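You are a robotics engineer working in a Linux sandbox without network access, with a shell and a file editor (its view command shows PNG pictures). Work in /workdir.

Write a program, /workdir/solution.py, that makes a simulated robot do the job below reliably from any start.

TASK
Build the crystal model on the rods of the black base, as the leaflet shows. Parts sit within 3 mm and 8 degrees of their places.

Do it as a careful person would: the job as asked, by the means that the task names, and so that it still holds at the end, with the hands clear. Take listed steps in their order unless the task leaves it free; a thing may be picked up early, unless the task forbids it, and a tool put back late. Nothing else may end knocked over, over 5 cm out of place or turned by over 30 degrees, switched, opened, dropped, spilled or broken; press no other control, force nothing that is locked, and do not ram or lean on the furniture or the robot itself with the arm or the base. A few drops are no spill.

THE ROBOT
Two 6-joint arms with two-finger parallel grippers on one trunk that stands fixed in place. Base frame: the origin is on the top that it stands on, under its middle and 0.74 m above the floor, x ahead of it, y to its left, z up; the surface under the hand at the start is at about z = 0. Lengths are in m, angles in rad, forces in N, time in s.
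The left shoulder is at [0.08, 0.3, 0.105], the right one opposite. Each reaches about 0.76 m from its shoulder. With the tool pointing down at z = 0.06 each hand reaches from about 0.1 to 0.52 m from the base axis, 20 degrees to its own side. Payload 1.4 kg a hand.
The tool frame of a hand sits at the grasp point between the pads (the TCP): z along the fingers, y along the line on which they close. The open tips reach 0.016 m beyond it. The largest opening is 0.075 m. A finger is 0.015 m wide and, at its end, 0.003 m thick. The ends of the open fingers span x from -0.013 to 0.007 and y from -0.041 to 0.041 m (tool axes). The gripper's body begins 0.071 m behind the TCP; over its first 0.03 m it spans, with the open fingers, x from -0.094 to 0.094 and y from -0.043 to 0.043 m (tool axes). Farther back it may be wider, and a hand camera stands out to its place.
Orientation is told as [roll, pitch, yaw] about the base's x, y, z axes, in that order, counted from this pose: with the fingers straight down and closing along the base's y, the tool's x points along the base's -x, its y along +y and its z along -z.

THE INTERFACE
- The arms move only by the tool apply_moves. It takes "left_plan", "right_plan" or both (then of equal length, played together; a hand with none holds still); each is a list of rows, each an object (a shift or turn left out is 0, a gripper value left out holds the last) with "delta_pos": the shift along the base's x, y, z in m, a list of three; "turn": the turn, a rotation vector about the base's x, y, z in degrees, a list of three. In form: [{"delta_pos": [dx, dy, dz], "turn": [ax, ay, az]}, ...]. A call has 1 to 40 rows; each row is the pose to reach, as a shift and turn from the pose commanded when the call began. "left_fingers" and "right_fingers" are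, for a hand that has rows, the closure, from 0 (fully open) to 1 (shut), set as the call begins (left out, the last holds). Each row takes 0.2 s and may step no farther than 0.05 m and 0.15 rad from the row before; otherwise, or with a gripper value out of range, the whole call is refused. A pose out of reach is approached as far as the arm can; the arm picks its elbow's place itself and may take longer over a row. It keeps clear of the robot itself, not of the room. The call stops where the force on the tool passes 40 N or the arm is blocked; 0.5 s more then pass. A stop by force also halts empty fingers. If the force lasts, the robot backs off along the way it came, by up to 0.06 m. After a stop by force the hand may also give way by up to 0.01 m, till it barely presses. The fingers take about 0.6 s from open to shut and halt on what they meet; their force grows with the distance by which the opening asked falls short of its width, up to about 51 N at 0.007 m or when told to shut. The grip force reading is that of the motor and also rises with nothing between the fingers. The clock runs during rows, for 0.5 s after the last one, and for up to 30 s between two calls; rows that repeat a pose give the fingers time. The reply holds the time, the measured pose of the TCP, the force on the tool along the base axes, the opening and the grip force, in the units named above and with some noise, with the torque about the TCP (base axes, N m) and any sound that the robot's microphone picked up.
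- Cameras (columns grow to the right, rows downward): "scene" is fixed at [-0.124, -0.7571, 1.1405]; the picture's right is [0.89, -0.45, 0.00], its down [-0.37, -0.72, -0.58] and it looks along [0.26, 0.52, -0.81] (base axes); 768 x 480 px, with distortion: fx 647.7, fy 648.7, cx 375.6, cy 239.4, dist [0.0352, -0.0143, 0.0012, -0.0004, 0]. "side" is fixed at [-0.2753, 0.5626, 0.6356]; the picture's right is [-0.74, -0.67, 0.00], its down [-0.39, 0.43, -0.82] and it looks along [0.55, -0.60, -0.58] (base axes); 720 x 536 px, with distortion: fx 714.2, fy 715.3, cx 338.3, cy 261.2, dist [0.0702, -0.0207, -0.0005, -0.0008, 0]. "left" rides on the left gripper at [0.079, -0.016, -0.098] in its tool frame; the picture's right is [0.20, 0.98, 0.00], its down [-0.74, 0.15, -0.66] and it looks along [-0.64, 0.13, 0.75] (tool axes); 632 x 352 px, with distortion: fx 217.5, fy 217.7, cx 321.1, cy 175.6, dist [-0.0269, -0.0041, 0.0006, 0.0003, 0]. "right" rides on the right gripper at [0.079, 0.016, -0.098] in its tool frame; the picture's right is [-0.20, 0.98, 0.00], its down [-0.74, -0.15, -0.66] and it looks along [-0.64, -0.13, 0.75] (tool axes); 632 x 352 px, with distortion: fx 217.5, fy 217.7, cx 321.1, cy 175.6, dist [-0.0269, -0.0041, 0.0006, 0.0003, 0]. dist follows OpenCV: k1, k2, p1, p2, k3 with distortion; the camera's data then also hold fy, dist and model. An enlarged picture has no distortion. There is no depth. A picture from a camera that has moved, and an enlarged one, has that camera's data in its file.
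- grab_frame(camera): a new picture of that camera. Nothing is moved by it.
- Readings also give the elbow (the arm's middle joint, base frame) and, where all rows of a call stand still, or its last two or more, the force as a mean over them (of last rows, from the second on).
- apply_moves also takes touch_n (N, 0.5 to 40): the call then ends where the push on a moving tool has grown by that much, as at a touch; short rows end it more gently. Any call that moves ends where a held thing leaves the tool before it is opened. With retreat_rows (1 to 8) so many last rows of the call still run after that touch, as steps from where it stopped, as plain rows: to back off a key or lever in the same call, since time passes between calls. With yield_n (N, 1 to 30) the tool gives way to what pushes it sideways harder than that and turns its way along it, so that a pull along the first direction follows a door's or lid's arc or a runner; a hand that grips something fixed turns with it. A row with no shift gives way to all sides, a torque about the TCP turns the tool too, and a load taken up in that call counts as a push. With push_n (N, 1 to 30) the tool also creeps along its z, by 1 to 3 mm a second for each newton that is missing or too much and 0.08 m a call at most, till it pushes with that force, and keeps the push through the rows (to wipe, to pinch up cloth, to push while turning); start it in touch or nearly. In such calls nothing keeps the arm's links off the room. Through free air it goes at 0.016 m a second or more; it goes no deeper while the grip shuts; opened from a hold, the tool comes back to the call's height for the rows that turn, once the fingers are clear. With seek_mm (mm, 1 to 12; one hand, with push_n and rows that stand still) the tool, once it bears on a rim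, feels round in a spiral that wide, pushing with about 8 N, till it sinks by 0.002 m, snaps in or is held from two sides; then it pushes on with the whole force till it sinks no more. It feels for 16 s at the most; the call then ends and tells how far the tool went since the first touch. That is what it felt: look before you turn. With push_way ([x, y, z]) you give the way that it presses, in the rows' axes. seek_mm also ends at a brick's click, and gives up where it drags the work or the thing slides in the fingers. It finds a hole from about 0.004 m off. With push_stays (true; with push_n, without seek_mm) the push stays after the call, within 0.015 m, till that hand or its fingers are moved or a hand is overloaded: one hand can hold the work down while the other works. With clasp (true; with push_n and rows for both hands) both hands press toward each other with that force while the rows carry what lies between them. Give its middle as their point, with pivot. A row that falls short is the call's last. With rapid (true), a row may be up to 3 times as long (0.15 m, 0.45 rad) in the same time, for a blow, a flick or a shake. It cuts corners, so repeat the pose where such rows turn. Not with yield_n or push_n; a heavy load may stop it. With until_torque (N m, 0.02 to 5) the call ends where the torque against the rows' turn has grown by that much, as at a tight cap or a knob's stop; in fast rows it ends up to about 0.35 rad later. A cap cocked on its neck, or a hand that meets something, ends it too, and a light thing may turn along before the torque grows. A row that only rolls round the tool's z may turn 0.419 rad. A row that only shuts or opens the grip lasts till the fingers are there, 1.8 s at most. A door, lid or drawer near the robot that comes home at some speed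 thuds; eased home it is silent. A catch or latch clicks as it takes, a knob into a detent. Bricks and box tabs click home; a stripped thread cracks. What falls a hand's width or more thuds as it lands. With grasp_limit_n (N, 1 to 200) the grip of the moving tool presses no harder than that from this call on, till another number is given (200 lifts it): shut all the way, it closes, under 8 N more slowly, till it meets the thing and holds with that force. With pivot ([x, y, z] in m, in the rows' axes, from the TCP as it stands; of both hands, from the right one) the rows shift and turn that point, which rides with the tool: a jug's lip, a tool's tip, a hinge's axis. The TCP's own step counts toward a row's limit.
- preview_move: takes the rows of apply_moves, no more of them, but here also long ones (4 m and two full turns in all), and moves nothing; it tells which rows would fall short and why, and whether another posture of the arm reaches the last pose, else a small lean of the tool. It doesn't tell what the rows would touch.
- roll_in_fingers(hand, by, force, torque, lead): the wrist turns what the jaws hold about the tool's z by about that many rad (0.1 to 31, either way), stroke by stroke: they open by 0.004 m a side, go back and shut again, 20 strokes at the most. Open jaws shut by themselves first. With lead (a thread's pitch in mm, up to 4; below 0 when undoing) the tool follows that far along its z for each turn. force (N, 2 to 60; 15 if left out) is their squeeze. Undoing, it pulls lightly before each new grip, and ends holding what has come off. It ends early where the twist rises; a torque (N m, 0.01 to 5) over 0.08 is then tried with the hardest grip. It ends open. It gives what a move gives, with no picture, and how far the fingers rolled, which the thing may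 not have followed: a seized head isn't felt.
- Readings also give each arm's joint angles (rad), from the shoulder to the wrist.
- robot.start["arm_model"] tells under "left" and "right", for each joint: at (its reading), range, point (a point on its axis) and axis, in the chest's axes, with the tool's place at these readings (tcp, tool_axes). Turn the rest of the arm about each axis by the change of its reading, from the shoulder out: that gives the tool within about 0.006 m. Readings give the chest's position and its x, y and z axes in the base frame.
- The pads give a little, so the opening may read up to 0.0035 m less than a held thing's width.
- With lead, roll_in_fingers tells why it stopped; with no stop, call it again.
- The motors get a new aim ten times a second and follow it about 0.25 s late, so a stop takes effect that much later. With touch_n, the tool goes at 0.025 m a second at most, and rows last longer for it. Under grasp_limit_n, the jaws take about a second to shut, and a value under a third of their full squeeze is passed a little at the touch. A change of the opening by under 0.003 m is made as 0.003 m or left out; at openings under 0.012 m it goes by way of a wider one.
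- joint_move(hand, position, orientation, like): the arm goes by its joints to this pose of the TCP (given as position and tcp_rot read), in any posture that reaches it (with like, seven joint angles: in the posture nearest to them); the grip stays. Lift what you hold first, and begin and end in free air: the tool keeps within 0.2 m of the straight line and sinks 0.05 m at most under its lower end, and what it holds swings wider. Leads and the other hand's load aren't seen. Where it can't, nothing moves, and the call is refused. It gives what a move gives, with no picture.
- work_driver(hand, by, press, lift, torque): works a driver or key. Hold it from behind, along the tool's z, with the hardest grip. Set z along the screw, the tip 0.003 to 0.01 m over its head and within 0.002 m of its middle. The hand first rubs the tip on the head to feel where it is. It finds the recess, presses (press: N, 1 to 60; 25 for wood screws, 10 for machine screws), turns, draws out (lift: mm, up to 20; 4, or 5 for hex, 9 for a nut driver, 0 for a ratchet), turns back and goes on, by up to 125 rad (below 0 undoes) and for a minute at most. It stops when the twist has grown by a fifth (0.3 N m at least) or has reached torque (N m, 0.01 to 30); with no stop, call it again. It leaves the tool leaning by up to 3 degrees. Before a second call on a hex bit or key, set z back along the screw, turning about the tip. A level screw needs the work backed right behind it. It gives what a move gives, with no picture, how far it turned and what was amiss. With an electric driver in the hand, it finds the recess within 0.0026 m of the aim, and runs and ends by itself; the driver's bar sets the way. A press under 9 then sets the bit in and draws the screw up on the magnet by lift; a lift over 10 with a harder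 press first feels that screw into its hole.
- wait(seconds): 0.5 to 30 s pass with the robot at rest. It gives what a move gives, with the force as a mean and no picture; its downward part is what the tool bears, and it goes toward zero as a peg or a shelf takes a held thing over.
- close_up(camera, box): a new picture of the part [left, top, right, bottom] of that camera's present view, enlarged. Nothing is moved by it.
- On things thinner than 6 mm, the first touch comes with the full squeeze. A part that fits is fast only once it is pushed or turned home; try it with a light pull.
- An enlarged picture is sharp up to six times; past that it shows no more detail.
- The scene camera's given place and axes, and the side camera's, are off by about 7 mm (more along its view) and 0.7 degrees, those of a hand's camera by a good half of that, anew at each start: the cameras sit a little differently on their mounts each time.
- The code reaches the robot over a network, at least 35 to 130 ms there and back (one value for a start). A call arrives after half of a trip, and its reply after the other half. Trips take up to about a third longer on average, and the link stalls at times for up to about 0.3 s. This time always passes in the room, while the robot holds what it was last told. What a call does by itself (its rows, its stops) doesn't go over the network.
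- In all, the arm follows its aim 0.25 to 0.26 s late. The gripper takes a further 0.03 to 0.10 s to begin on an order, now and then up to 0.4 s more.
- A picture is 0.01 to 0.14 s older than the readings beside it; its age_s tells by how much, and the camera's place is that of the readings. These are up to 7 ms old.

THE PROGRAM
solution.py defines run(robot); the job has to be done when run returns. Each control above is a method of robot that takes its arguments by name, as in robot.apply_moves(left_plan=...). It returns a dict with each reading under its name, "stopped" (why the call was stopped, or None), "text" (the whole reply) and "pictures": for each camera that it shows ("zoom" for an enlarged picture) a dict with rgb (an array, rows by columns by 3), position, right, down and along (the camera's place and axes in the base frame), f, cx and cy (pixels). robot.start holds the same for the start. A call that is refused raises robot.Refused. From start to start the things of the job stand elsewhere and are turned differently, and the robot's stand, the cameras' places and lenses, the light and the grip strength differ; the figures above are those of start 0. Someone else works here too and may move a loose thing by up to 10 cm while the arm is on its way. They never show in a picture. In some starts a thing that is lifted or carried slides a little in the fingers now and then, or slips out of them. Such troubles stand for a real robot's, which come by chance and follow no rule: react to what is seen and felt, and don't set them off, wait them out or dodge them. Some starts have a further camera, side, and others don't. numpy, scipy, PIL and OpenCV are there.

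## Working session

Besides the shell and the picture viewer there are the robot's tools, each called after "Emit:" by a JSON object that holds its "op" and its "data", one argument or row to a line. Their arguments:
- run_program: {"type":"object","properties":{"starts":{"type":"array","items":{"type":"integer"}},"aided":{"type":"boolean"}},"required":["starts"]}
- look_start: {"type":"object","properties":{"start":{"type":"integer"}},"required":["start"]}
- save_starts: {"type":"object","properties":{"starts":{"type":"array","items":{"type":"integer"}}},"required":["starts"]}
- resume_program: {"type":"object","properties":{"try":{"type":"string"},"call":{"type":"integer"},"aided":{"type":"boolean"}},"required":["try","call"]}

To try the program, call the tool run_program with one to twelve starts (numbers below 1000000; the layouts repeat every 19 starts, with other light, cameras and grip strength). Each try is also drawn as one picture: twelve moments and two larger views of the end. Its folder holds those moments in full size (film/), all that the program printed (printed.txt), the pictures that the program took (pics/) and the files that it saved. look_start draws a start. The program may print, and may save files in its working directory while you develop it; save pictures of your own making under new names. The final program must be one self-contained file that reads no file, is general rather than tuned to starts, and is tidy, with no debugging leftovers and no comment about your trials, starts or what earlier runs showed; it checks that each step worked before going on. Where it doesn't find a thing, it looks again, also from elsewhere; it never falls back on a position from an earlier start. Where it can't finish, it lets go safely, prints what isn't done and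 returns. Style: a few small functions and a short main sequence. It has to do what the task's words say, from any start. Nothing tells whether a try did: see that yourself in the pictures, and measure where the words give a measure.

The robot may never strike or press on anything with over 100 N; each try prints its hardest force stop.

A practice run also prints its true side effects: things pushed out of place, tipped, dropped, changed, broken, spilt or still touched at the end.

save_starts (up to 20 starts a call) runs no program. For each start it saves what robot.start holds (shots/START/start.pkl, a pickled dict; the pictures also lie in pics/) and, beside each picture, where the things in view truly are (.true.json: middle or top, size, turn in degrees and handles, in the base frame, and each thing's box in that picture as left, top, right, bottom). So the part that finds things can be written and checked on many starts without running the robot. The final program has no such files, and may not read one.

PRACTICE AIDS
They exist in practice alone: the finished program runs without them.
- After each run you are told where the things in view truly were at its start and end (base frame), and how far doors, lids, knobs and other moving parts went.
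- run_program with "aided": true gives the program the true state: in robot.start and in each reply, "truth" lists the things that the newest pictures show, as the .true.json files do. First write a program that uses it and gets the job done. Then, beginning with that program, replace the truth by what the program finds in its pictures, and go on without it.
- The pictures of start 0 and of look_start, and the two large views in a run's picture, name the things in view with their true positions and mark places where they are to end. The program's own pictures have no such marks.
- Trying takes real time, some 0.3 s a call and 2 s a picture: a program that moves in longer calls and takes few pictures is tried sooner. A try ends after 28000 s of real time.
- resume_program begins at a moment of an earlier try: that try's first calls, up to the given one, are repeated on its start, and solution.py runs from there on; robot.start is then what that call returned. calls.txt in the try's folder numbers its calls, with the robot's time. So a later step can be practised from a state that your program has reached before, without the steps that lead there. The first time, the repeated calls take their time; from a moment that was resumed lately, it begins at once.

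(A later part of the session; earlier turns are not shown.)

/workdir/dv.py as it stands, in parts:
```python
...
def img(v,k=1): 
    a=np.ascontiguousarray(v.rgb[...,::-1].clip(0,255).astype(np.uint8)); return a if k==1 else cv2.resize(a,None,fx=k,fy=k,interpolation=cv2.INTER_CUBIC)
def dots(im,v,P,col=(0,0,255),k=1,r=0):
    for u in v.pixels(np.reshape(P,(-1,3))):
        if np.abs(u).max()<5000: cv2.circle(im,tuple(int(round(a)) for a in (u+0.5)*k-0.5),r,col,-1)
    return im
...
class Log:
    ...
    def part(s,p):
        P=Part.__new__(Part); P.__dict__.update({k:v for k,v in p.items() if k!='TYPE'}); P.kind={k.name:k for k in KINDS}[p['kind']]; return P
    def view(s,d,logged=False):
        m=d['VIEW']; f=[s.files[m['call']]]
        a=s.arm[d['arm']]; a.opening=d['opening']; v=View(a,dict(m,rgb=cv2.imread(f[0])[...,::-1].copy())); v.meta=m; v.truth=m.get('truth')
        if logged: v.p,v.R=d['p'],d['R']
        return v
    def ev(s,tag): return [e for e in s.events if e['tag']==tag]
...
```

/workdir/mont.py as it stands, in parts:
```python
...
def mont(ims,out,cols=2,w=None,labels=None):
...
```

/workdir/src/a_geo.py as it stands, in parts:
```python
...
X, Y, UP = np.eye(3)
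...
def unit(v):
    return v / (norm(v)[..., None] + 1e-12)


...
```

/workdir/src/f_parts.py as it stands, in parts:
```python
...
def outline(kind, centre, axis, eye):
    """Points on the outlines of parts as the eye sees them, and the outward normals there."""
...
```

```bash
cd /workdir && cat src/j_main.py src/z_dev.py; cat dv.py t11.py t16.py; ls
```

```text
# ---------------------------------------------------------------- the job

def get_ready(scene):
    """Calibrate, and map the leaflet, the boards and the parts."""
    views = calibrate_on_base(scene)
    say('base', scene.base, *[(np.degrees(a.offsets).round(1), (a.mount_error*1000).round(1)) for a in scene.arms])
    scene.leaflet = find_leaflet(views, scene.base)
    event('cal', scene=scene, views=views)
    views += survey(scene, TABLE)
    scene.boards = find_boards(scene, views)
    event('survey', scene=scene, views=views)
    take_stock(scene, views)
    if any(scene.missing(kind) for kind in KINDS):
        take_stock(scene, survey(scene, TABLE))
    event('stock', scene=scene)
    return True


def restock(scene, kind):
    """Look for parts that have gone astray, and all over the table if none of this kind is at hand."""
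    if scene.lost:
        lost, known, scene.lost = scene.lost, len(scene.parts), []
        near = np.any([norm((TABLE - part.centre)[:, :2]) < 0.13 for part in lost], axis=0)
        take_stock(scene, survey(scene, TABLE[near]))
        for part in scene.parts[known:]:
            part.failures = lost[-1].failures
    if not scene.loose(kind):
        take_stock(scene, survey(scene, TABLE))
    if not scene.loose(kind):
        raise Trouble(f"no {kind.name} was found")


def fetch(scene, kind, tables):
    """Take the part of a kind that is handiest for the rod; gives the arm that holds it."""
    restock(scene, kind)
    for trim in 0, 0.008, 0.016:
        maps = {part: scene.relief(skip_part=part, trim=trim) for part in scene.loose(kind)}
        for choose in best_grasp, partial(best_relay, scene):
            (_, arm, *grasp), part = min(((choose(part, maps[part], tables), part) for part in maps), key=lambda o: o[0][0])
            if arm:
                pick(scene, arm, part, *grasp)
                return arm
    raise Trouble(f"no {kind.name} can be taken")


def put_aside(scene, arm, tables):
    """Set the held part down where it can be taken again well."""
    hold = [np.array([value]) for value in (*arm.pose, 0.0)]
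    _, _, place = best_place(scene, arm, carried(arm), hold, scene.relief(), tables)
    if not place:
        raise Trouble(f"there is no place for the {arm.held.kind.name}")
    set_down(scene, arm, *place)


def advance(scene, kind, rod, level):
    """Thread a part, or else set it down for a better grasp; tells whether this level of the rod is filled."""
    if len(scene.stack(rod)) < level:
        tables = {arm: lean_costs(scene, arm, kind, rod) for arm in scene.arms}
        arm = next((arm for arm in scene.arms if arm.held), None) or fetch(scene, kind, tables)
        approach = best_approach(scene, arm, rod)
        if approach and arm.held.failures < 2:
            arm.held.failures += 1
            confirm(scene, arm, thread(scene, arm, rod, *approach))
        else:
            put_aside(scene, arm, tables)
    return len(scene.stack(rod)) == level


def withdraw(scene):
    """Set down what is still held and take both hands away."""
    for arm in scene.arms:
        if arm.held:
            put_aside(scene, arm, {})
    for arm in scene.arms:
        scene.park(arm)
    return True


def recover(scene):
    """After trouble: see what the hands still hold, lift them clear, and check the base if a part would not go on."""
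    for arm in scene.arms:
        if not arm.holds() and arm.held:
            scene.lost.append(carried(arm))
            arm.held = None
        scene.rise(arm)
    for arm in scene.arms:
        if arm.held and arm.held.failures:
            relocate_base(scene, scene.other(arm))
        elif arm.held:
            scene.park(scene.other(arm))


def persist(robot, scene, step, tries):
    """Repeat a step until it tells of success, recovering from trouble in between."""
    for _ in range(tries):
        try:
            if step():
                return True
        except (Trouble, robot.Refused) as trouble:
            print("Trying again:", trouble)
            say('TROUBLE', trouble)
            with suppress(Trouble, robot.Refused):
                recover(scene)
    return False


def run(robot):
    scene = Scene(robot)
    ready = persist(robot, scene, partial(get_ready, scene), 4)
    corners = sorted(range(1, 5), key=lambda rod: -scene.tip(rod)[0])
    todo = [(ORANGE, 0, 1), (PURPLE, 0, 2)]
    todo += [(kind, rod, level) for level, kind in enumerate([GREEN, WHITE, GREEN], 1) for rod in corners]
    while ready and todo and persist(robot, scene, partial(advance, scene, *todo[0]), 12):
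        todo.pop(0)
    persist(robot, scene, partial(withdraw, scene), 3)
    print("Not done: " + ", ".join(f"{kind.name} on rod {rod}" for kind, rod, _ in todo) if todo else "The model is built.")


# ================================================================ development only
import pickle as _pk, time as _time, traceback as _tb
np.set_printoptions(precision=4, suppress=True, linewidth=220)
class Proxy:
    def __init__(s, robot): s.r = robot; s.start = robot.start; s.Refused = robot.Refused; s.n = 0; s.truth = robot.start.get('truth'); s.t = 0; s.last = robot.start; s.calls = []
    def __getattr__(s, name):
        def call(**k):
            s.n += 1
            r = getattr(s.r, name)(**k)
            if r.get('truth') and r.get('pictures'): s.truth = r['truth']
            if 'time_s' in r: s.t = r['time_s']
            if 'left_position' in r: s.last = r
            if r.get('stopped'): say('STOPPED', r['stopped'])
            if 'sound' in r.get('text', '').lower() or 'heard' in r.get('text', '').lower(): say('SOUND', [l for l in r['text'].split('\n') if 'sound' in l.lower() or 'heard' in l.lower()])
            for p in r.get('pictures', {}).values(): p['call'] = s.n; p['truth'] = r.get('truth')
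            s.calls.append((s.n, name, k, {a: (b if a != 'pictures' else {c: {x: y for x, y in p.items() if x != 'rgb'} for c, p in b.items()}) for a, b in r.items()}))
            return r
        return call
PX = None; EVENTS = []; _T0 = _time.time()
def say(*a):
    with open('out.txt', 'a') as f: print(f'[{PX.n} {PX.t:.0f}s cpu{_time.process_time():.0f} real{_time.time()-_T0:.0f}]', *a, file=f)
_vi = View.__init__
def _view_init(s, arm, picture):
    _vi(s, arm, picture); s.meta = {k: v for k, v in picture.items() if k != 'rgb'}
View.__init__ = _view_init
def _flat(o):
    if isinstance(o, View): return dict(VIEW=o.meta, arm=o.arm.name, opening=o.opening, p=o.p.copy(), R=o.R.copy())
    if isinstance(o, Arm): return dict(ARM=o.name, q=o.q, offsets=o.offsets, mount=o.mount_error, opening=o.opening)
    if isinstance(o, (list, tuple)): return [_flat(a) for a in o]
    if isinstance(o, dict): return {k: _flat(a) for k, a in o.items()}
    if isinstance(o, np.ndarray): return o.copy()
    if type(o).__name__ in ('Part', 'Scene'): return {'TYPE': type(o).__name__, **_flat(vars(o))}
    if type(o).__name__ == 'Kind': return o.name
    return o
def event(tag, **k): EVENTS.append(dict(tag=tag, call=PX.n, t=PX.t, **_flat(k)))
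def dump(): _pk.dump(dict(events=EVENTS, calls=PX.calls, start={k: v for k, v in PX.start.items() if k != 'pictures'}), open('log.pkl', 'wb'))
def wrap(main):
    def run(robot):
        global PX
        PX = Proxy(robot)
        try: main(PX)
        except Exception: say(_tb.format_exc()); print(_tb.format_exc()[-600:])
        finally: say('end'); dump()
    return run
import pickle,time,sys,glob,os
for f in sorted(glob.glob('/workdir/src/[a-y]_*.py')): exec(compile(open(f).read(),f,'exec'))
from mont import mont
np.set_printoptions(precision=4,suppress=True,linewidth=200)
class Fake: pass
def say(*a): pass
def event(*a,**k): pass
def img(v,k=1): 
    a=np.ascontiguousarray(v.rgb[...,::-1].clip(0,255).astype(np.uint8)); return a if k==1 else cv2.resize(a,None,fx=k,fy=k,interpolation=cv2.INTER_CUBIC)
def dots(im,v,P,col=(0,0,255),k=1,r=0):
    for u in v.pixels(np.reshape(P,(-1,3))):
        if np.abs(u).max()<5000: cv2.circle(im,tuple(int(round(a)) for a in (u+0.5)*k-0.5),r,col,-1)
    return im
import json
class Log:
    def __init__(s,run):
        s.dir=run if os.path.isdir(run) else glob.glob(f'/workdir/runs/{run}*')[0]
        d=pickle.load(open(s.dir+'/log.pkl','rb')); s.events=d['events']; s.calls=d['calls']; s.start=d['start']
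        s.n=int(s.dir.split('start')[1].strip('/')); rb=Fake(); rb.start=s.start; s.scene=Scene(rb); s.arm={a.name:a for a in s.scene.arms}
        s.files=dict(zip([c[0] for c in s.calls if c[3].get('pictures')],[f for f in sorted(glob.glob(s.dir+'/pics/*.png'),key=lambda f:int(os.path.basename(f).split('_')[0])) if not os.path.basename(f).startswith('000')]))
        s.truth0={}
        for f in glob.glob(f'/workdir/shots/{s.n%19}/pics/*.true.json'):
            for t in json.load(open(f))['things']: s.truth0[(t['name'],tuple(t['centre']))]=t
        s.truth0=list(s.truth0.values())
        for e in s.events:
            if 'scene' in e: s.use(e); break
    def use(s,e):
        c=e['scene']; s.scene.base=c['base']; s.scene.leaflet=c['leaflet']; s.scene.boards=c['boards']
        for a in c['arms']:
            A=s.arm[a['ARM']]; A.offsets=a['offsets']; A.mount_error=a['mount']; A.read=a['q']-a['offsets']; A.opening=a['opening']
        s.scene.parts=[s.part(p) for p in c['parts']]
    def part(s,p):
        P=Part.__new__(Part); P.__dict__.update({k:v for k,v in p.items() if k!='TYPE'}); P.kind={k.name:k for k in KINDS}[p['kind']]; return P
    def view(s,d,logged=False):
        m=d['VIEW']; f=[s.files[m['call']]]
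        a=s.arm[d['arm']]; a.opening=d['opening']; v=View(a,dict(m,rgb=cv2.imread(f[0])[...,::-1].copy())); v.meta=m; v.truth=m.get('truth')
        if logged: v.p,v.R=d['p'],d['R']
        return v
    def ev(s,tag): return [e for e in s.events if e['tag']==tag]
PICOFF=0
from dv import *
L=Log(sys.argv[1]); a,b=int(sys.argv[2]),int(sys.argv[3])
cmd={}
for n,s in ('left',1),('right',-1):
    R=Rotation.from_euler('xyz',L.start[n+'_tcp_rot']).as_matrix()@DOWN
    cmd[n]=(np.array(L.start[n+'_position']),R)
f=lambda v:' '.join('%5.0f'%x for x in v)
for k,name,kw,r in L.calls:
    if name!='apply_moves': continue
    for n,s in ('left',1),('right',-1):
        if n+'_plan' in kw:
            row=kw[n+'_plan'][-1]; p,R=cmd[n]; cmd[n]=(p+row['delta_pos'],turn(np.radians(row['turn']))@R); m=np.array(r[n+'_position']),Rotation.from_euler('xyz',r[n+'_tcp_rot']).as_matrix()@DOWN
            qc=inverse(s,*cmd[n]); q=inverse(s,*m)
            if a<=k<=b: print(k,n[0],len(kw[n+'_plan']),'p',f(m[0]*1000),'| q',f(q*100),'| lag',f((q-qc)*100),'| dp',f((m[0]-cmd[n][0])*1000),'| F',f(r[n+'_ft_force']),'' if 'short' not in r['text'] and 'clear' not in r['text'] else [l for l in r['text'].split('\n') if 'short' in l or 'clear' in l][0][:200])
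            if r['stopped']: cmd[n]=m
# offline planning with the real approach check; mode 'drop' lays parts down at random
from t9 import *
import __main__
def held_for(P,p,R): return Part(P.kind,(P.centre-p)@R*[1,0,1],upward(P.axis@R))
def plan_one(S,kind,rod,parts,out):
    for att in range(5):
        tabs={a:lean_costs(S,a,kind,rod) for a in S.arms}; maps={p:S.relief(skip_part=p) for p in parts}
        (c,arm,p,R),P=min([(best_grasp(p,maps[p],tabs),p) for p in parts],key=lambda o:o[0][0]); direct=bool(arm)
        if not arm: (c,arm,p,R),P=min([(best_relay(S,p,maps[p],tabs),p) for p in parts],key=lambda o:o[0][0])
        if not arm: out.append(f'[{kind.name[0]} STUCK {P.centre[:2].round(2)}]'); return P
        arm.held=held_for(P,p,R); arm.opening=2*kind.radius; S.parts.remove(P); ap=best_approach(S,arm,rod); h=arm.held
        if ap:
            way=S.column(arm,*aligned(arm,ap[0],S.tip(rod)+0.02*UP)); lw=arm.leeway(way).min()
        arm.held=None; S.parts.append(P)
        if ap: out.append(f'{kind.name[0]}{arm.name[0].upper()}{c:.1f}/{np.degrees(lean_for(h.axis)):.0f}'+('' if direct else '!')+(f'(lw{lw:.2f})' if lw<0.02 else '')); return P
        if direct: out.append(f'[MISMATCH {np.degrees(lean_for(h.axis)):.0f}]')
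        c,_,g=best_place(S,arm,P,[np.array([v]) for v in (p,R,0.0)],maps[P],tabs)
        if not g: out.append('[NOPLACE]'); continue
        t=np.degrees(np.arccos(min(1,P.axis[2]))); P.centre=g[0]+g[1]@R.T@(P.centre-p); P.axis=g[1]@R.T@P.axis; P.axis*=np.sign(P.axis[2]+1e-9)
        out.append(f'[relay {c:.1f} t{t:.0f}>{np.degrees(np.arccos(min(1,P.axis[2]))):.0f}]')
    out.append('[LOOP]'); return P
if __name__=='__main__':
  drop=sys.argv[1]=='drop'
  for n in map(int,sys.argv[2:]):
    S=true_scene(n); out=[]; t0=time.time(); r=np.random.default_rng(n)
    far=sorted(range(1,5),key=lambda r:-S.tip(r)[0])
    for kind,rods in (ORANGE,[0]),(PURPLE,[0]),(GREEN,far),(WHITE,far),(GREEN,far):
        for rod in rods:
            parts=S.loose(kind)
            if drop:
                P=parts[0]; parts=[P]
                if r.random()<(0.25 if kind is GREEN else 0.6):
                    m=S.relief(skip_part=P)[1]
                    while True:
                        c=np.r_[r.uniform(0.17,0.48),r.uniform(-0.45,0.45),0]; y=r.uniform(0,6.28); t=r.uniform(0,1.57) if kind.ball else np.pi/2
                        Q=Part(kind,c+UP*kind.radius,np.array([np.sin(t)*np.cos(y),np.sin(t)*np.sin(y),np.cos(t)]))
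                        if S.open_table(c) and height_over(Q.box(0.002)*[1,1,0],m).min()==0: break
                    P.centre,P.axis=Q.centre,Q.axis; out.append('*')
            P=plan_one(S,kind,rod,parts,out)
            P.centre=np.r_[S.tip(rod)[:2],S.seat(rod)+kind.half]; P.axis=UP; P.rod=rod
    print(n,' '.join(out),f'{time.time()-t0:.0f}s',flush=True)
build.sh
cal.pkl
cal2.pkl
chk.py
chk2.py
dv.py
e1.py
e2.py
e3.py
ed.py
g1.py
g2.py
g3.py
g4.py
g5.py
g6.py
lib0.py
mont.py
old
p1.py
p2.py
p3.py
p4.py
p5.py
pic.py
pics
plot.py
runs
shots
solution.py
src
start0
t1.py
t10.py
t11.py
t12.py
t13.py
t14.py
t15.py
t16.py
t17.py
t18.py
t19.py
t2.py
t20.py
t21.py
t22.py
t23.py
t24.py
t25.py
t26.py
t27.py
t28.py
t29.py
t3.py
t30.py
t31.py
t4.py
t5.py
t6.py
t7.py
t8.py
t9.py
v
vis0.py
x1.py
x2.py
x3.py
x4.py
x5.py
```

```bash
cd /workdir && grep -n "TROUBLE\|MISSED\|STOPPED\|SOUND" runs/015_start*/out.txt | cut -c1-230
```

```text
runs/015_start115/out.txt:44:[149 270s cpu49 real438] TROUBLE the orange spacer is no longer as it was
runs/015_start134/out.txt:46:[161 295s cpu51 real480] STOPPED stopped in row 1 (right hand): the arm was blocked (forearm on something outside); the commanded pose is now the measured one
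runs/015_start134/out.txt:47:[161 295s cpu51 real480] TROUBLE the right arm stopped: stopped in row 1 (right hand): the arm was blocked (forearm on something outside); the commanded pose is now the measured one
runs/015_start134/out.txt:48:[166 303s cpu51 real494] SOUND ['heard: thud']
runs/015_start134/out.txt:50:[169 307s cpu52 real500] TROUBLE the orange spacer is no longer as it was
runs/015_start134/out.txt:209:[417 662s cpu84 real1054] TROUBLE the green ball is no longer as it was
runs/015_start78/out.txt:19:[93 176s cpu28 real277] TROUBLE no free way for the left arm
runs/015_start78/out.txt:81:[268 469s cpu81 real748] TROUBLE the purple ball is no longer as it was
runs/015_start78/out.txt:194:[469 759s cpu106 real1196] STOPPED stopped in row 8 (left hand): the held thing left the tool; the commanded pose is now the measured one
runs/015_start78/out.txt:195:[469 759s cpu106 real1196] TROUBLE the left arm stopped: stopped in row 8 (left hand): the held thing left the tool; the commanded pose is now the measured one
runs/015_start79/out.txt:78:[189 311s cpu51 real519] MISSED [ 0.7436  0.5431 12.655 ]
runs/015_start79/out.txt:120:[249 378s cpu60 real633] TROUBLE no free way for the right arm
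runs/015_start79/out.txt:121:[254 386s cpu63 real644] TROUBLE no free way for the right arm
runs/015_start79/out.txt:122:[259 394s cpu67 real657] TROUBLE no free way for the right arm
runs/015_start80/out.txt:27:[116 226s cpu39 real360] TROUBLE no free way for the left arm
runs/015_start80/out.txt:48:[225 449s cpu71 real668] TROUBLE no free way for the left arm
runs/015_start81/out.txt:59:[167 300s cpu49 real507] TROUBLE the purple ball is no longer as it was
runs/015_start81/out.txt:108:[254 418s cpu62 real707] TROUBLE no free way for the left arm
runs/015_start82/out.txt:19:[53 117s cpu24 real181] TROUBLE the views of the base do not agree
runs/015_start82/out.txt:405:[739 1121s cpu130 real1792] TROUBLE the left arm was held up
runs/015_start83/out.txt:145:[307 493s cpu72 real796] TROUBLE the fingers did not get round the green ball
runs/015_start83/out.txt:348:[643 946s cpu109 real1531] TROUBLE the left arm was held up
runs/015_start84/out.txt:255:[475 716s cpu84 real1210] TROUBLE the white spacer is not in sight
runs/015_start86/out.txt:126:[278 442s cpu67 real721] TROUBLE the green ball is no longer as it was
runs/015_start86/out.txt:259:[496 713s cpu92 real1177] MISSED [ 0.3581  0.3387 -1.5608]
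runs/015_start88/out.txt:20:[104 208s cpu35 real335] TROUBLE no free way for the left arm
runs/015_start88/out.txt:215:[479 754s cpu107 real1182] MISSED [ 0.9543 -1.4147 -0.8867]
runs/015_start88/out.txt:244:[507 772s cpu109 real1227] MISSED [ 2.3244 -1.242  -2.8704]
runs/015_start88/out.txt:245:[511 774s cpu109 real1234] TROUBLE the green ball would not go on the rod
runs/015_start88/out.txt:277:[545 815s cpu113 real1316] MISSED [ 1.8449 -1.8413 -2.4143]
runs/015_start88/out.txt:306:[573 833s cpu114 real1360] MISSED [ 1.2518 -1.1708  0.0392]
runs/015_start88/out.txt:307:[577 835s cpu114 real1367] TROUBLE the green ball would not go on the rod
runs/015_start88/out.txt:349:[644 933s cpu125 real1524] MISSED [ 1.0488 -1.663  -1.5553]
runs/015_start88/out.txt:378:[672 950s cpu126 real1569] MISSED [ 0.7138 -1.1796 -2.1183]
runs/015_start88/out.txt:379:[676 952s cpu126 real1575] TROUBLE the green ball would not go on the rod
runs/015_start88/out.txt:435:[756 1046s cpu136 real1738] TROUBLE the white spacer could not be lined up with the rod
runs/015_start88/out.txt:568:[947 1276s cpu157 real2133] TROUBLE the green ball could not be lined up with the rod
```

```bash
cd /workdir && sed -n 186,440p runs/015_start88/out.txt | cut -c1-190 | grep -v "   sink" | head -170
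```

```text
[443 706s cpu102 real1116] seated? left 0.38
[446 714s cpu103 real1124] seated? left 0.72
[450 723s cpu105 real1134] pick green ball left at [0.2217 0.2165 0.0171] [ 0.0078 -0.014   0.9999] seen [-0.6611 -1.3628 -0.5454] True lean 35.0
[453 728s cpu105 real1140] gripped 0.0344 [-1.2048 -1.2346 -1.0269]
[455 731s cpu105 real1144] approach green ball 2 cost 0.42 heading -30.0 lean 36.0 depth 0.085 of 0.121
[457 739s cpu106 real1156] watcher 98 cost [1.   1.05] elev 19.0 dist 0.242
[460 741s cpu106 real1159]    rod right [-0.3329  0.1423  3.664 ] 0.43
[460 741s cpu106 real1159]    held right [0.968  0.0884 1.8103] 0.0 0.48
[461 741s cpu106 real1161]    rod left [-0.8757 -2.3983  1.6903] 0.43
[461 741s cpu106 real1161]    held left [ 0.1181 -0.0578  0.4317] 0.0 0.7
[461 741s cpu106 real1161] gauge change [-2.1514 -1.9159  2.1711] tilt 0.0 held [-1.9459  0.0029  5.169 ] 35.8
[465 744s cpu106 real1165]    rod right [-0.395   0.1691  0.9252] 0.43
[465 744s cpu106 real1166]    held right [ 0.7959 -0.0052  1.2387] 0.0 0.48
[466 744s cpu107 real1167]    rod left [-1.0851 -3.0796  1.5885] 0.43
[466 744s cpu107 real1167]    held left [-0.0754  0.1116 -0.377 ] 0.0 0.72
[466 744s cpu107 real1167] gauge change [-0.3703 -0.7026 -1.0144] tilt 0.0 held [-1.6289  0.0685  5.4045] 35.8
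[479 754s cpu107 real1182] MISSED [ 0.9543 -1.4147 -0.8867]
[487 758s cpu107 real1194]    rod right [-0.3277  0.1407  3.168 ] 0.44
[487 758s cpu107 real1195]    held right [0.4794 0.2372 1.7189] 0.0 0.47
[488 758s cpu107 real1196]    rod left [-0.7036 -1.8985  2.6335] 0.41
[488 758s cpu107 real1196]    held left [-0.0704  0.0419 -0.2824] 0.0 0.72
[488 758s cpu107 real1196] gauge change [-1.4739 -1.6274  2.5957] tilt 0.0 held [-1.3956  0.0752  5.5834] 35.8
[490 760s cpu108 real1199]    rod right [-0.3929  0.1687  2.8543] 0.42
[490 760s cpu108 real1199]    held right [ 1.2786 -0.0388  1.965 ] 0.0 0.47
[491 760s cpu108 real1201]    rod left [-1.0692 -2.9349  2.481 ] 0.41
[491 760s cpu108 real1201]    held left [-0.0839 -0.0628 -0.1959] 0.0 0.71
[491 760s cpu108 real1201] gauge change [-1.1801 -0.6339  0.2202] tilt 0.0 held [-1.2439 -0.0196  5.7152] 35.8
[493 761s cpu108 real1204]    rod right [-0.3017  0.1295  3.2392] 0.41
[493 761s cpu108 real1205]    held right [1.3725 0.0921 2.5556] 0.0 0.46
[494 761s cpu108 real1206]    rod left [-1.0698 -3.0479  2.5923] 0.43
[494 761s cpu109 real1207]    held left [0.179  0.184  0.3465] 0.0 0.71
[494 761s cpu109 real1207] gauge change [-0.0089 -0.3636 -0.109 ] tilt 0.0 held [-1.5063  0.2266  5.4775] 35.8
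[507 772s cpu109 real1227] MISSED [ 2.3244 -1.242  -2.8704]
[511 774s cpu109 real1234] TROUBLE the green ball would not go on the rod
[518 785s cpu110 real1255] sight base right 0.12 [ 0.3111  0.0615 -0.0002 -0.0011  0.0002  0.0371] 0.59
[518 785s cpu110 real1256] approach green ball 2 cost 0.35 heading -30.0 lean 36.0 depth 0.092 of 0.121
[521 799s cpu111 real1277] watcher 108 cost [1.05 1.12] elev 23.0 dist 0.25
[524 800s cpu111 real1281]    rod right [-0.1395  0.0639  1.7861] 0.41
[524 800s cpu111 real1281]    held right [0.9738 0.3563 2.2744] 0.0 0.48
[525 800s cpu111 real1282]    rod left [-0.7355 -1.9684  1.858 ] 0.42
[525 800s cpu111 real1282]    held left [-0.0577 -0.1529 -0.0025] 0.0 0.73
[525 800s cpu111 real1282] gauge change [-1.6464 -1.4571  1.1311] tilt 0.0 held [-1.5208  0.0645  5.4919] 35.8
[528 803s cpu111 real1286]    rod right [-0.3068  0.1407  0.1394] 0.43
[528 803s cpu112 real1286]    held right [1.3727 0.283  2.576 ] 0.0 0.47
[529 803s cpu112 real1288]    rod left [-1.2575 -3.6037  0.876 ] 0.46
[529 803s cpu112 real1288]    held left [-0.0526 -0.1368 -0.0102] 0.0 0.7
[529 803s cpu112 real1288] gauge change [-1.2203 -1.2383 -0.9783] tilt 0.0 held [-1.528  -0.0812  5.5097] 35.8
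[531 804s cpu112 real1291]    rod right [-0.4121  0.1889  4.493 ] 0.44
[531 804s cpu112 real1291]    held right [1.8398 0.1214 2.6711] 0.0 0.47
[532 804s cpu112 real1293]    rod left [-1.2526 -3.6488  0.2711] 0.42
[532 804s cpu113 real1294]    held left [-0.022  -0.0201 -0.0466] 0.0 0.72
[532 804s cpu113 real1294] gauge change [-0.5769  0.225   2.0494] tilt 0.0 held [-1.4924 -0.1091  5.5415] 35.8
[545 815s cpu113 real1316] MISSED [ 1.8449 -1.8413 -2.4143]
[553 820s cpu113 real1328]    rod right [-0.0465  0.0214  1.7025] 0.42
[553 820s cpu113 real1328]    held right [1.2242 0.217  2.3252] 0.0 0.46
[554 820s cpu113 real1330]    rod left [-0.8187 -2.1932  3.3343] 0.41
[554 820s cpu113 real1330]    held left [-0.0526 -0.1927  0.0581] 0.0 0.69
[554 820s cpu113 real1330] gauge change [-1.9203 -1.5836  1.8317] tilt 0.0 held [-1.5609 -0.3044  5.5196] 35.8
[557 822s cpu113 real1335]    rod right [-0.097   0.0446  2.0062] 0.43
[557 822s cpu113 real1335]    held right [1.6035 0.329  3.0242] 0.0 0.47
[558 822s cpu114 real1336]    rod left [-1.1515 -3.3008  2.0985] 0.44
[558 822s cpu114 real1337]    held left [0.1708 0.1867 0.3134] 0.0 0.72
[558 822s cpu114 real1337] gauge change [-0.9216 -1.1265 -0.6335] tilt 0.0 held [-1.7961 -0.0609  5.3014] 35.8
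[559 822s cpu114 real1338]    rod right [-0.108   0.0496 -0.0353] 0.4
[559 822s cpu114 real1339]    held right [1.5821 0.2203 2.7001] 0.0 0.47
[560 822s cpu114 real1340]    rod left [-1.1658 -3.342   1.9243] 0.43
[560 822s cpu114 real1340]    held left [0.0252 0.0475 0.0235] 0.0 0.73
[560 822s cpu114 real1340] gauge change [-0.1485 -0.0516 -1.1101] tilt 0.0 held [-1.8101 -0.0072  5.2822] 35.8
[573 833s cpu114 real1360] MISSED [ 1.2518 -1.1708  0.0392]
[577 835s cpu114 real1367] TROUBLE the green ball would not go on the rod
[584 845s cpu116 real1385] sight base right 0.12 [ 0.3104  0.0607  0.0005 -0.0016 -0.0026  0.0382] 0.68
[584 845s cpu116 real1385] approach green ball 2 cost 0.35 heading -30.0 lean 36.0 depth 0.091 of 0.121
[601 882s cpu120 real1441] set down [ 0.2604 -0.2252  0.023 ] [-0.0047  0.0048  1.    ] (array([ 0.2671, -0.2295,  0.018 ]), array([0.0136, 0.0224, 0.9997]))
[606 896s cpu122 real1456] pick green ball left at [ 0.2671 -0.2295  0.018 ] [0.0136 0.0224 0.9997] seen [-5.4528  4.0574  3.1655] True lean 40.0
[613 904s cpu122 real1464] gripped 0.0344 [ 1.4229 -0.7262  4.1602]
[615 907s cpu122 real1469] approach green ball 2 cost 0.32 heading -30.0 lean 39.0 depth 0.097 of 0.121
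[618 916s cpu123 real1483] watcher 119 cost [0.94 1.04] elev 21.0 dist 0.238
[621 918s cpu123 real1487]    rod right [ 0.4735 -0.2316  4.3481] 0.45
[621 918s cpu123 real1487]    held right [0.1245 0.2979 1.105 ] 0.0 0.55
[622 918s cpu123 real1489]    rod left [-0.538  -1.4558  0.085 ] 0.46
[622 918s cpu124 real1489]    held left [-0.1491  0.3255 -0.9171] 0.0 0.72
[622 918s cpu124 real1489] gauge change [-0.2889 -1.814   2.3799] tilt 0.0 held [ 1.4299  0.2135 10.7647] 38.7
[627 921s cpu124 real1496]    rod right [ 0.5169 -0.2531  3.0069] 0.43
[627 921s cpu124 real1496]    held right [0.9762 0.2792 2.4528] 0.0 0.52
[628 921s cpu124 real1498]    rod left [-1.2022 -3.4424  1.0861] 0.44
[628 921s cpu124 real1498]    held left [-0.0424 -0.0973 -0.0229] 0.0 0.71
[628 921s cpu124 real1498] gauge change [-1.3198 -1.6361 -0.0091] tilt 0.0 held [ 1.438   0.1074 10.7866] 38.7
[630 922s cpu124 real1501]    rod right [ 0.5438 -0.2662  2.9378] 0.43
[630 922s cpu124 real1501]    held right [1.0101 0.2818 2.4331] 0.0 0.52
[631 922s cpu124 real1503]    rod left [-1.1869 -3.4534  0.7893] 0.45
[631 922s cpu125 real1503]    held left [ 0.001  -0.0795  0.1004] 0.0 0.73
[631 922s cpu125 real1503] gauge change [ 0.0373  0.0617 -0.1945] tilt 0.0 held [ 1.3451  0.0387 10.7314] 38.7
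[644 933s cpu125 real1524] MISSED [ 1.0488 -1.663  -1.5553]
[652 937s cpu125 real1536]    rod right [ 0.7464 -0.3661  1.9785] 0.45
[652 937s cpu125 real1536]    held right [0.3737 0.3329 1.6808] 0.0 0.53
[653 937s cpu125 real1538]    rod left [-0.7974 -2.1663  1.7778] 0.45
[653 937s cpu125 real1538]    held left [-0.1759 -0.1036 -0.4734] 0.0 0.71
[653 937s cpu125 real1538] gauge change [-0.3571 -2.1627  1.4873] tilt 0.0 held [ 1.7268 -0.1371 11.0301] 38.7
[655 938s cpu125 real1541]    rod right [ 0.6972 -0.342   3.1948] 0.46
[655 938s cpu126 real1541]    held right [1.0775 0.3347 2.7704] 0.0 0.52
[656 938s cpu126 real1543]    rod left [-1.1833 -3.2668  1.3152] 0.42
[656 938s cpu126 real1543]    held left [0.0919 0.0678 0.2229] 0.0 0.71
[656 938s cpu126 real1543] gauge change [-1.1095 -0.9303  0.3056] tilt 0.0 held [ 1.5482 -0.033  10.8887] 38.7
[658 940s cpu126 real1546]    rod right [ 0.6912 -0.3392  3.9364] 0.44
[658 940s cpu126 real1546]    held right [1.0847 0.2793 2.5413] 0.0 0.52
[659 940s cpu126 real1548]    rod left [-1.0841 -3.1046  0.5432] 0.45
[659 940s cpu126 real1548]    held left [0.1992 0.3508 0.2131] 0.0 0.73
[659 940s cpu126 real1548] gauge change [-0.1738 -0.1564 -0.046 ] tilt 0.0 held [ 1.4087  0.3715 10.7305] 38.7
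[672 950s cpu126 real1569] MISSED [ 0.7138 -1.1796 -2.1183]
[676 952s cpu126 real1575] TROUBLE the green ball would not go on the rod
[683 962s cpu127 real1594] sight base right 0.12 [ 0.3131  0.0582 -0.0011 -0.0071  0.0056  0.0403] 0.62
[683 962s cpu128 real1594] approach green ball 2 cost 0.41 heading -20.0 lean 39.0 depth 0.097 of 0.121
[686 975s cpu129 real1612] watcher 101 cost [1.11 1.11] elev 18.0 dist 0.253
[689 977s cpu129 real1616]    rod right [ 1.2497 -0.3603  4.0834] 0.49
[689 977s cpu129 real1617]    held right [1.3204 0.2117 2.4861] 0.0 0.52
[690 977s cpu129 real1618]    rod left [0.1166 0.6671 1.5329] 0.41
[690 977s cpu129 real1618]    held left [ 0.0305 -0.1639  0.2109] 0.0 0.72
[690 977s cpu129 real1618] gauge change [0.3276 0.7871 1.2075] tilt 0.0 held [ 1.2145  0.2257 10.6152] 38.7
[700 987s cpu129 real1635]    lower [-0.6929 -0.4196  2.225 ] 0.0347 7.3 [-0.1, 0.0, 2.0]
[704 992s cpu129 real1642] seated? right 0.36
[705 992s cpu130 real1644] seated? left 0.41
[708 998s cpu130 real1651] seated? left 0.7
[712 1006s cpu132 real1662] pick white spacer right at [ 0.43   -0.1677  0.0409] [-0.0027  0.0046  1.    ] seen [ 1.0782  2.6767 -1.4347] True lean 30.0
[718 1014s cpu132 real1672] gripped 0.0121 [-0.5323  1.0005 -0.9565]
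[723 1018s cpu133 real1680] approach white spacer 3 cost 0.01 heading 50.0 lean 30.0 depth 0.088 of 0.088
[726 1029s cpu133 real1694] watcher 125 cost [1.28 1.51] elev 21.0 dist 0.293
[730 1031s cpu133 real1699]    rod left [-1.2096 -0.6534  0.469 ] 0.41
[730 1031s cpu134 real1699]    held left [-1.5901 -0.8577 -0.7403] 0.8 0.34
[731 1031s cpu134 real1701]    rod right [ 3.8343 -3.9815  7.8604] 0.23
[731 1031s cpu134 real1701]    held right [-0.7889  0.8142  0.5272] 0.1 0.31
[731 1031s cpu134 real1701] gauge change [ 3.5894 -5.7854  2.8068] tilt 0.9 held [ 4.8332  1.1401 18.1081] 31.3
[736 1035s cpu134 real1707]    rod left [-1.1224 -0.6063  0.6671] 0.42
[736 1035s cpu134 real1707]    held left [-2.0064 -1.0681 -0.861 ] 0.2 0.32
[737 1035s cpu134 real1708]    rod right [ 1.6865 -1.5179  1.3392] 0.34
[737 1035s cpu134 real1708]    held right [-0.2292  0.2301 -0.2463] 1.7 0.4
[737 1035s cpu134 real1708] gauge change [-0.7973  3.3145 -2.2789] tilt 1.8 held [ 5.3185  0.6894 18.1139] 30.4
[740 1037s cpu134 real1713]    rod left [-1.1632 -0.6288  0.6133] 0.43
[740 1037s cpu134 real1713]    held left [-1.4096 -0.7712 -0.1576] 0.2 0.35
[741 1037s cpu135 real1714]    rod right [ 0.19   -0.1907  0.8595] 0.31
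[741 1037s cpu135 real1714]    held right [-0.0715  0.0721  0.455 ] 1.3 0.43
[741 1037s cpu135 real1714] gauge change [-1.3794  1.2923 -0.3149] tilt 1.4 held [ 4.7649  1.3728 17.9054] 31.1
[745 1039s cpu135 real1720]    rod left [-1.1124 -0.6013  0.5281] 0.43
[745 1039s cpu135 real1720]    held left [-1.8222 -0.9823 -1.4673] 0.1 0.31
[746 1039s cpu135 real1722]    rod right [ 5.3321 -5.3548  6.8905] 0.22
[746 1039s cpu135 real1722]    held right [ 0.3939 -0.397   0.3743] 0.1 0.37
[746 1039s cpu135 real1722] gauge change [ 3.7204 -5.7566  1.9049] tilt 0.1 held [ 4.5685  0.8356 17.5845] 31.2
[748 1041s cpu135 real1725]    rod left [-1.1594 -0.6272  0.6726] 0.42
[748 1041s cpu135 real1725]    held left [-1.8349 -1.0075 -2.1522] 0.0 0.33
[749 1041s cpu135 real1726]    rod right [ 1.8393 -1.6578  1.3145] 0.34
[749 1041s cpu135 real1726]    held right [-0.0497  0.0699 -1.7298] 0.2 0.39
[749 1041s cpu135 real1726] gauge change [-2.5908  4.4499 -0.7804] tilt 0.2 held [ 5.5028  0.8351 19.041 ] 31.1
[754 1044s cpu136 real1734]    rod left [-0.9398 -0.5084  0.46  ] 0.42
[754 1044s cpu136 real1734]    held left [-1.1887 -0.6443  0.7649] 0.1 0.31
[755 1044s cpu136 real1735]    rod right [ 0.2511 -0.2454  0.9245] 0.29
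[755 1044s cpu136 real1736]    held right [ 0.0754 -0.0812  1.3542] 0.1 0.41
[755 1044s cpu136 real1736] gauge change [-1.4684  1.6827 -1.1752] tilt 0.2 held [ 4.737  0.78  17.922] 31.3
[756 1046s cpu136 real1738] TROUBLE the white spacer could not be lined up with the rod
[763 1056s cpu137 real1757] sight base left 0.12 [ 0.308   0.0602 -0.0009  0.0017  0.0092  0.0319] 0.62
[763 1056s cpu137 real1757] approach white spacer 3 cost 0.05 heading 60.0 lean 31.0 depth 0.088 of 0.088
[766 1070s cpu138 real1779] watcher 104 cost [1.28 1.43] elev 20.0 dist 0.284
[770 1072s cpu138 real1784]    rod left [-0.1929 -0.4014  2.5371] 0.63
[770 1072s cpu138 real1784]    held left [0.1262 0.2615 0.434 ] 0.2 0.56
```

```bash
cd /workdir && sed -n 200,216p runs/015_start88/out.txt | cut -c1-190; cat t29.py t30.py t31.py mont.py | head -80
```

```text
[466 744s cpu107 real1167]    held left [-0.0754  0.1116 -0.377 ] 0.0 0.72
[466 744s cpu107 real1167] gauge change [-0.3703 -0.7026 -1.0144] tilt 0.0 held [-1.6289  0.0685  5.4045] 35.8
[467 745s cpu107 real1168]    sink [ 0.0548  0.5178 25.9499] short 3.3 [1.6, 0.0, -0.2]
[468 746s cpu107 real1169]    sink [-0.5126 -0.1734 25.6822] short 6.0 [-0.3, 2.0, -2.2]
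[469 747s cpu107 real1170]    sink [-0.0272 -0.0695 25.1679] short 8.5 [0.4, -1.3, 0.8]
[470 747s cpu107 real1171]    sink [ 0.2464  0.2469 21.9978] short 8.3 [0.5, -0.1, 2.5]
[471 748s cpu107 real1172]    sink [ 0.0136  0.5694 18.8156] short 8.2 [0.0, -0.2, 2.0]
[472 749s cpu107 real1173]    sink [-0.1896 -0.2174 14.098 ] short 6.4 [0.2, -0.7, 1.8]
[473 750s cpu107 real1174]    sink [-0.288  -0.4054 11.0084] short 6.3 [0.3, -1.2, 0.8]
[474 750s cpu107 real1175]    sink [ 0.9511 -0.8372 10.1073] short 8.4 [-0.1, -2.1, 2.9]
[475 751s cpu107 real1177]    sink [ 0.9499 -0.8384  9.7918] short 11.1 [-0.2, 0.2, 3.0]
[476 752s cpu107 real1178]    sink [ 0.9399 -0.83    9.6947] short 14.0 [-1.1, 0.6, 2.9]
[477 753s cpu107 real1179]    sink [ 0.4589 -1.2338  9.495 ] short 16.8 [-0.4, 1.1, 3.9]
[478 753s cpu107 real1181]    sink [ 0.4603 -1.3325  9.295 ] short 19.6 [-1.4, 1.6, 4.0]
[479 754s cpu107 real1182]    sink [ 0.9543 -1.4147  9.1133] short 22.5 [-0.6, 0.2, 7.7]
[479 754s cpu107 real1182] MISSED [ 0.9543 -1.4147 -0.8867]
[487 758s cpu107 real1194]    rod right [-0.3277  0.1407  3.168 ] 0.44
from dv import *
L=Log('014_start67'); L.use(L.ev('done')[-1]); S=L.scene; P=S.loose(GREEN)[0]
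for a in S.arms: a.read=parked(a)-a.offsets
for trim in 0,.008,.016:
    m=S.relief(skip_part=P,trim=trim); print(trim,[len(grasps(a,P,m,True)[0]) for a in S.arms],[len(grasps(a,P,m)[0]) for a in S.arms])
from dv import *
import dv
for run in sorted(glob.glob('runs/014*'))[int(sys.argv[1])::2]:
    L=Log(run); T={int(l.split()[0][1:]):l for l in open(run+'/out.txt') if '] pick' in l}; out=[]
    for e in L.ev('loose'):
        if e['call'] not in T: continue
        P=L.part(e['part']); v=L.view(e['view'],True)
        ax=np.array(T[e['call']].split('[')[3].split(']')[0].split(),float)
        G=Part(P.kind,e['point'],unit(ax)); got={}
        def event(tag,**k): got.update(k)
        dv.event=event
        s,sure=see_loose(v,G); Q=got['part']
        if norm(Q.centre-P.centre)>0.003 or got['score']<0.42 or norm(Q.centre-G.centre)>0.011: print(run[-2:],e['call'],P.kind.name,'old',((P.centre-G.centre)*1000).round(),round(e['score'],2),'new',((Q.centre-G.centre)*1000).round(),round(got['score'],2),sure,round(abs(Q.axis@G.axis),2),flush=True)
from dv import *
ims=[]
L=Log('015_start83'); ims.append(img(L.view(L.ev('seat')[-1]['view'],True)))
ims.append(cv2.imread(L.files[max(c for c in L.files if c<=650)]))
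L=Log('015_start134')
for c in [c for c in L.files if 148<=c<=186][:7]: im=cv2.imread(L.files[c]); cv2.putText(im,'134 %d'%c,(5,25),0,0.8,(0,255,255),2); ims.append(im)
mont(ims,'v/a.png',3,480)
import cv2,sys,numpy as np,os
def mont(ims,out,cols=2,w=None,labels=None):
    ims=[cv2.imread(i) if isinstance(i,str) else i for i in ims]
    if w: ims=[cv2.resize(i,(w,int(i.shape[0]*w/i.shape[1])),interpolation=cv2.INTER_AREA) for i in ims]
    H=max(i.shape[0] for i in ims);W=max(i.shape[1] for i in ims)
    rows=(len(ims)+cols-1)//cols
    M=np.zeros((rows*H,cols*W,3),np.uint8)
    for k,i in enumerate(ims):
        if i.ndim==2: i=cv2.cvtColor(i,cv2.COLOR_GRAY2BGR)
        y,x=k//cols*H,k%cols*W
        M[y:y+i.shape[0],x:x+i.shape[1]]=i
        if labels: cv2.putText(M,str(labels[k]),(x+4,y+16),0,0.5,(0,255,255),1)
    cv2.imwrite(out,M)
if __name__=='__main__':
    cols=int(sys.argv[1]); w=int(sys.argv[2]) or None; f=sys.argv[3:]
    mont(f,'v/a.png',cols,w,[os.path.basename(x)[:-4] for x in f])
```

```bash
cd /workdir && cat > t32.py <<'E'
from dv import *
L=Log(sys.argv[1]); calls=list(map(int,sys.argv[2:])); ims=[]
for e in L.ev('gauge'):
    if e['call'] in calls:
        v=L.view(e['view'],True); im=img(v); P=L.part(e['seen'])
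        s=unit(np.cross(unit(e['rod']-v.p),UP))
        dots(im,v,[e['rod']]+[e['rod']-z*UP+h*0.003*s for z in np.linspace(.003,.026,8) for h in (-1,1)],r=1)
        dots(im,v,outline(P.kind,P.centre[None],P.axis[None],v.p)[0][0],(255,0,0),r=1)
        cv2.putText(im,f"{e['call']} {e['eye']}",(5,25),0,0.8,(0,255,255),2); ims.append(im)
for e in L.ev('miss'):
    if e['call'] in calls: ims+=[img(L.view(v,True)) for v in e['views']]
mont(ims,'v/a.png',2)
E
python3 t32.py 015_start88 460 461 465 466 481 689 690
```

```text
(no output)
```

View /workdir/v/a.png

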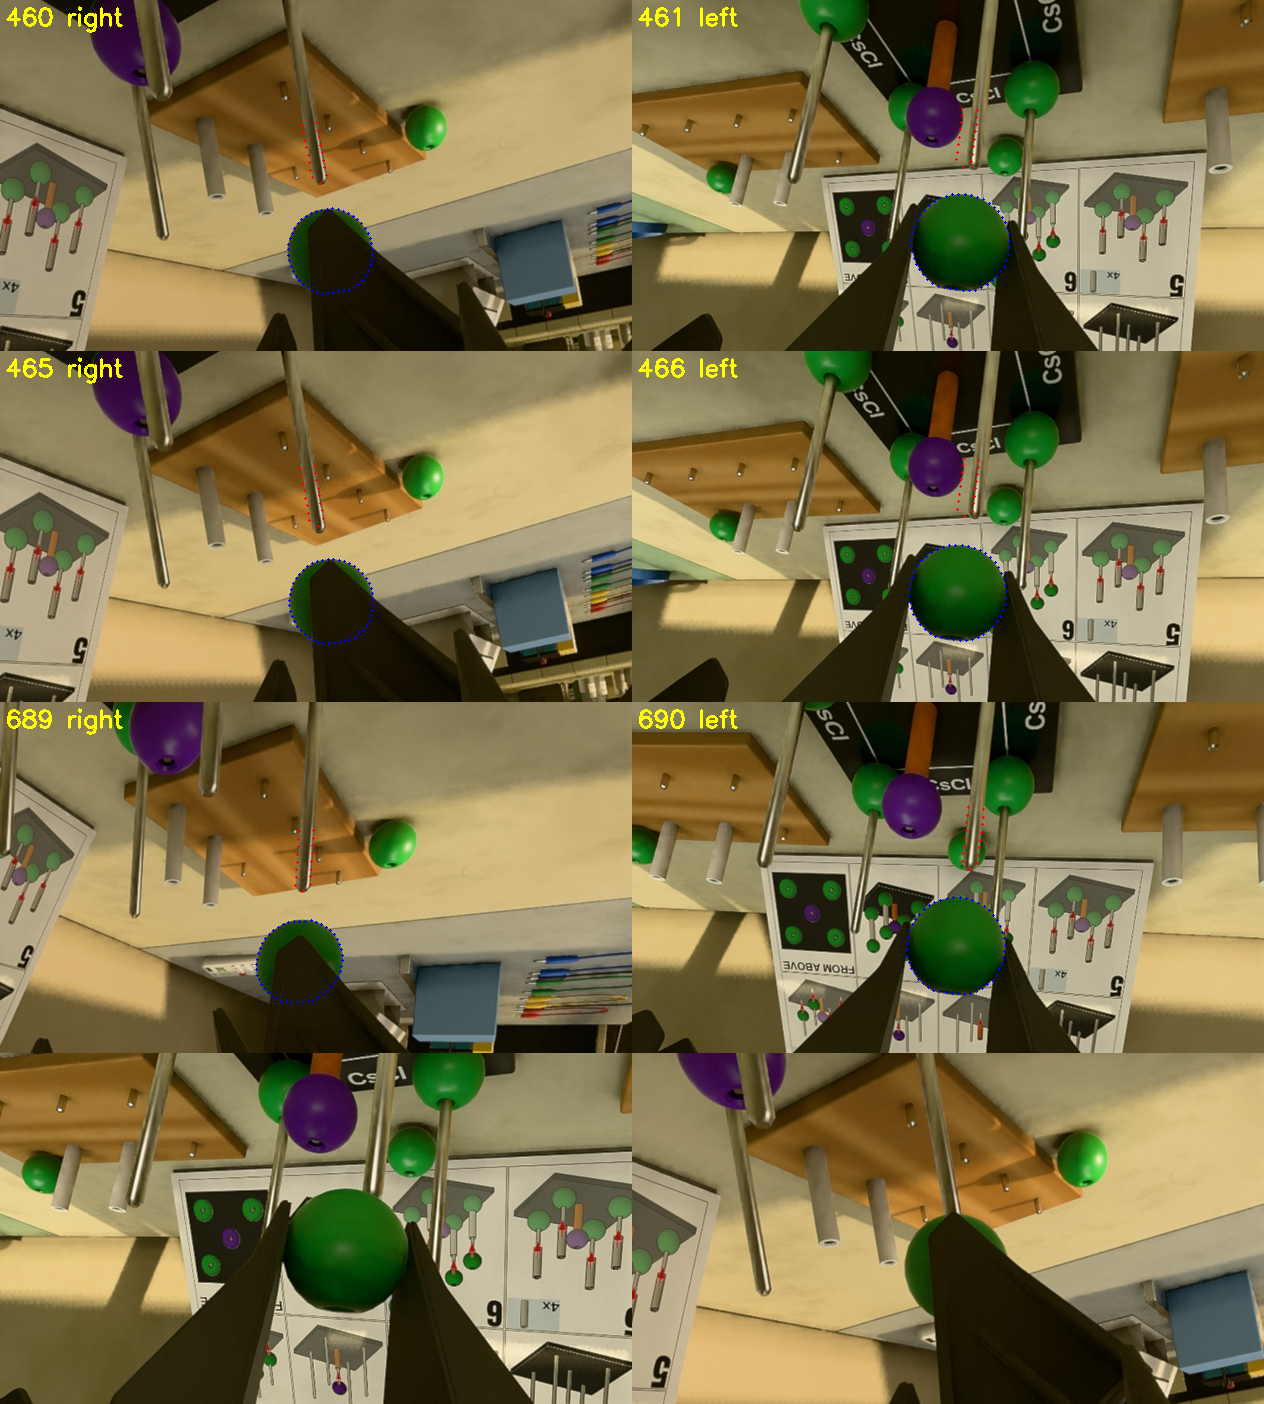

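```bash
cd /workdir && sed -n 530,569p runs/015_start88/out.txt | cut -c1-150 | grep "rod \|approach"; sed -n 245,256p runs/015_start84/out.txt | cut -c1-150; python3 t32.py 015_start88 731 737 746 755 $(sed -n 530,569p runs/015_start88/out.txt | grep "rod " | sed 's/\[\([0-9]*\) .*/\1/' | tail -4)
```

```text
[915 1248s cpu153 real2071] approach green ball 3 cost 0.01 heading 50.0 lean 26.0 depth 0.031 of 0.031
[924 1263s cpu154 real2097]    rod left [0.3108 0.1814 1.9404] 0.51
[925 1263s cpu154 real2098]    rod right [ 0.4074 -0.4193  0.6406] 0.25
[928 1265s cpu154 real2102]    rod left [0.166  0.097  2.0203] 0.49
[929 1265s cpu155 real2104]    rod right [ 5.1892 -5.2249 -2.39  ] 0.26
[932 1267s cpu155 real2109]    rod left [0.309  0.1805 2.0859] 0.49
[933 1267s cpu155 real2110]    rod right [ 1.8537 -1.6731  0.83  ] 0.32
[937 1270s cpu156 real2116]    rod left [0.2529 0.1479 1.8802] 0.51
[938 1270s cpu156 real2118]    rod right [ 5.3109 -5.1867 -2.6478] 0.26
[941 1272s cpu156 real2122]    rod left [0.3094 0.1809 1.9058] 0.46
[942 1272s cpu157 real2124]    rod right [ 1.6921 -1.5461  0.5064] 0.34
[945 1275s cpu157 real2129]    rod left [0.3865 0.2258 1.838 ] 0.49
[946 1275s cpu157 real2131]    rod right [-0.1812  0.1733 -1.294 ] 0.3
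[462 706s cpu83 real1191] gauge change [ 3.4452 -2.9375  2.8616] tilt 4.2 held [ 4.3767  7.1457 20.1697] 30.1
[467 710s cpu83 real1197]    rod left [0.0933 0.2015 3.5457] 0.56
[467 710s cpu83 real1197]    held left [0.3805 0.7433 5.6365] 0.0 0.43
[468 710s cpu84 real1199]    rod right [ 0.1388 -0.0905  1.5732] 0.5
[468 710s cpu84 real1199]    held right [ 4.0715 -2.5872  2.5638] 4.6 0.18
[468 710s cpu84 real1199] gauge change [-4.1368  1.1845 -0.3842] tilt 4.7 held [ 2.5887  0.2467 17.647 ] 30.8
[473 714s cpu84 real1206]    rod left [0.1091 0.2357 3.5418] 0.55
[473 714s cpu84 real1206]    held left [0.4655 0.991  1.2018] 0.7 0.45
[474 714s cpu84 real1207]    rod right [-0.8477  0.6859  2.2746] 0.49
[474 714s cpu84 real1208]    held right [-2.9005  2.3776 -5.9383] 3.4 -0.07
[475 716s cpu84 real1210] TROUBLE the white spacer is not in sight
[482 727s cpu85 real1234] sight base left 0.12 [ 0.4391 -0.0379 -0.0004 -0.0059  0.0074 -0.0431] 0.61
```

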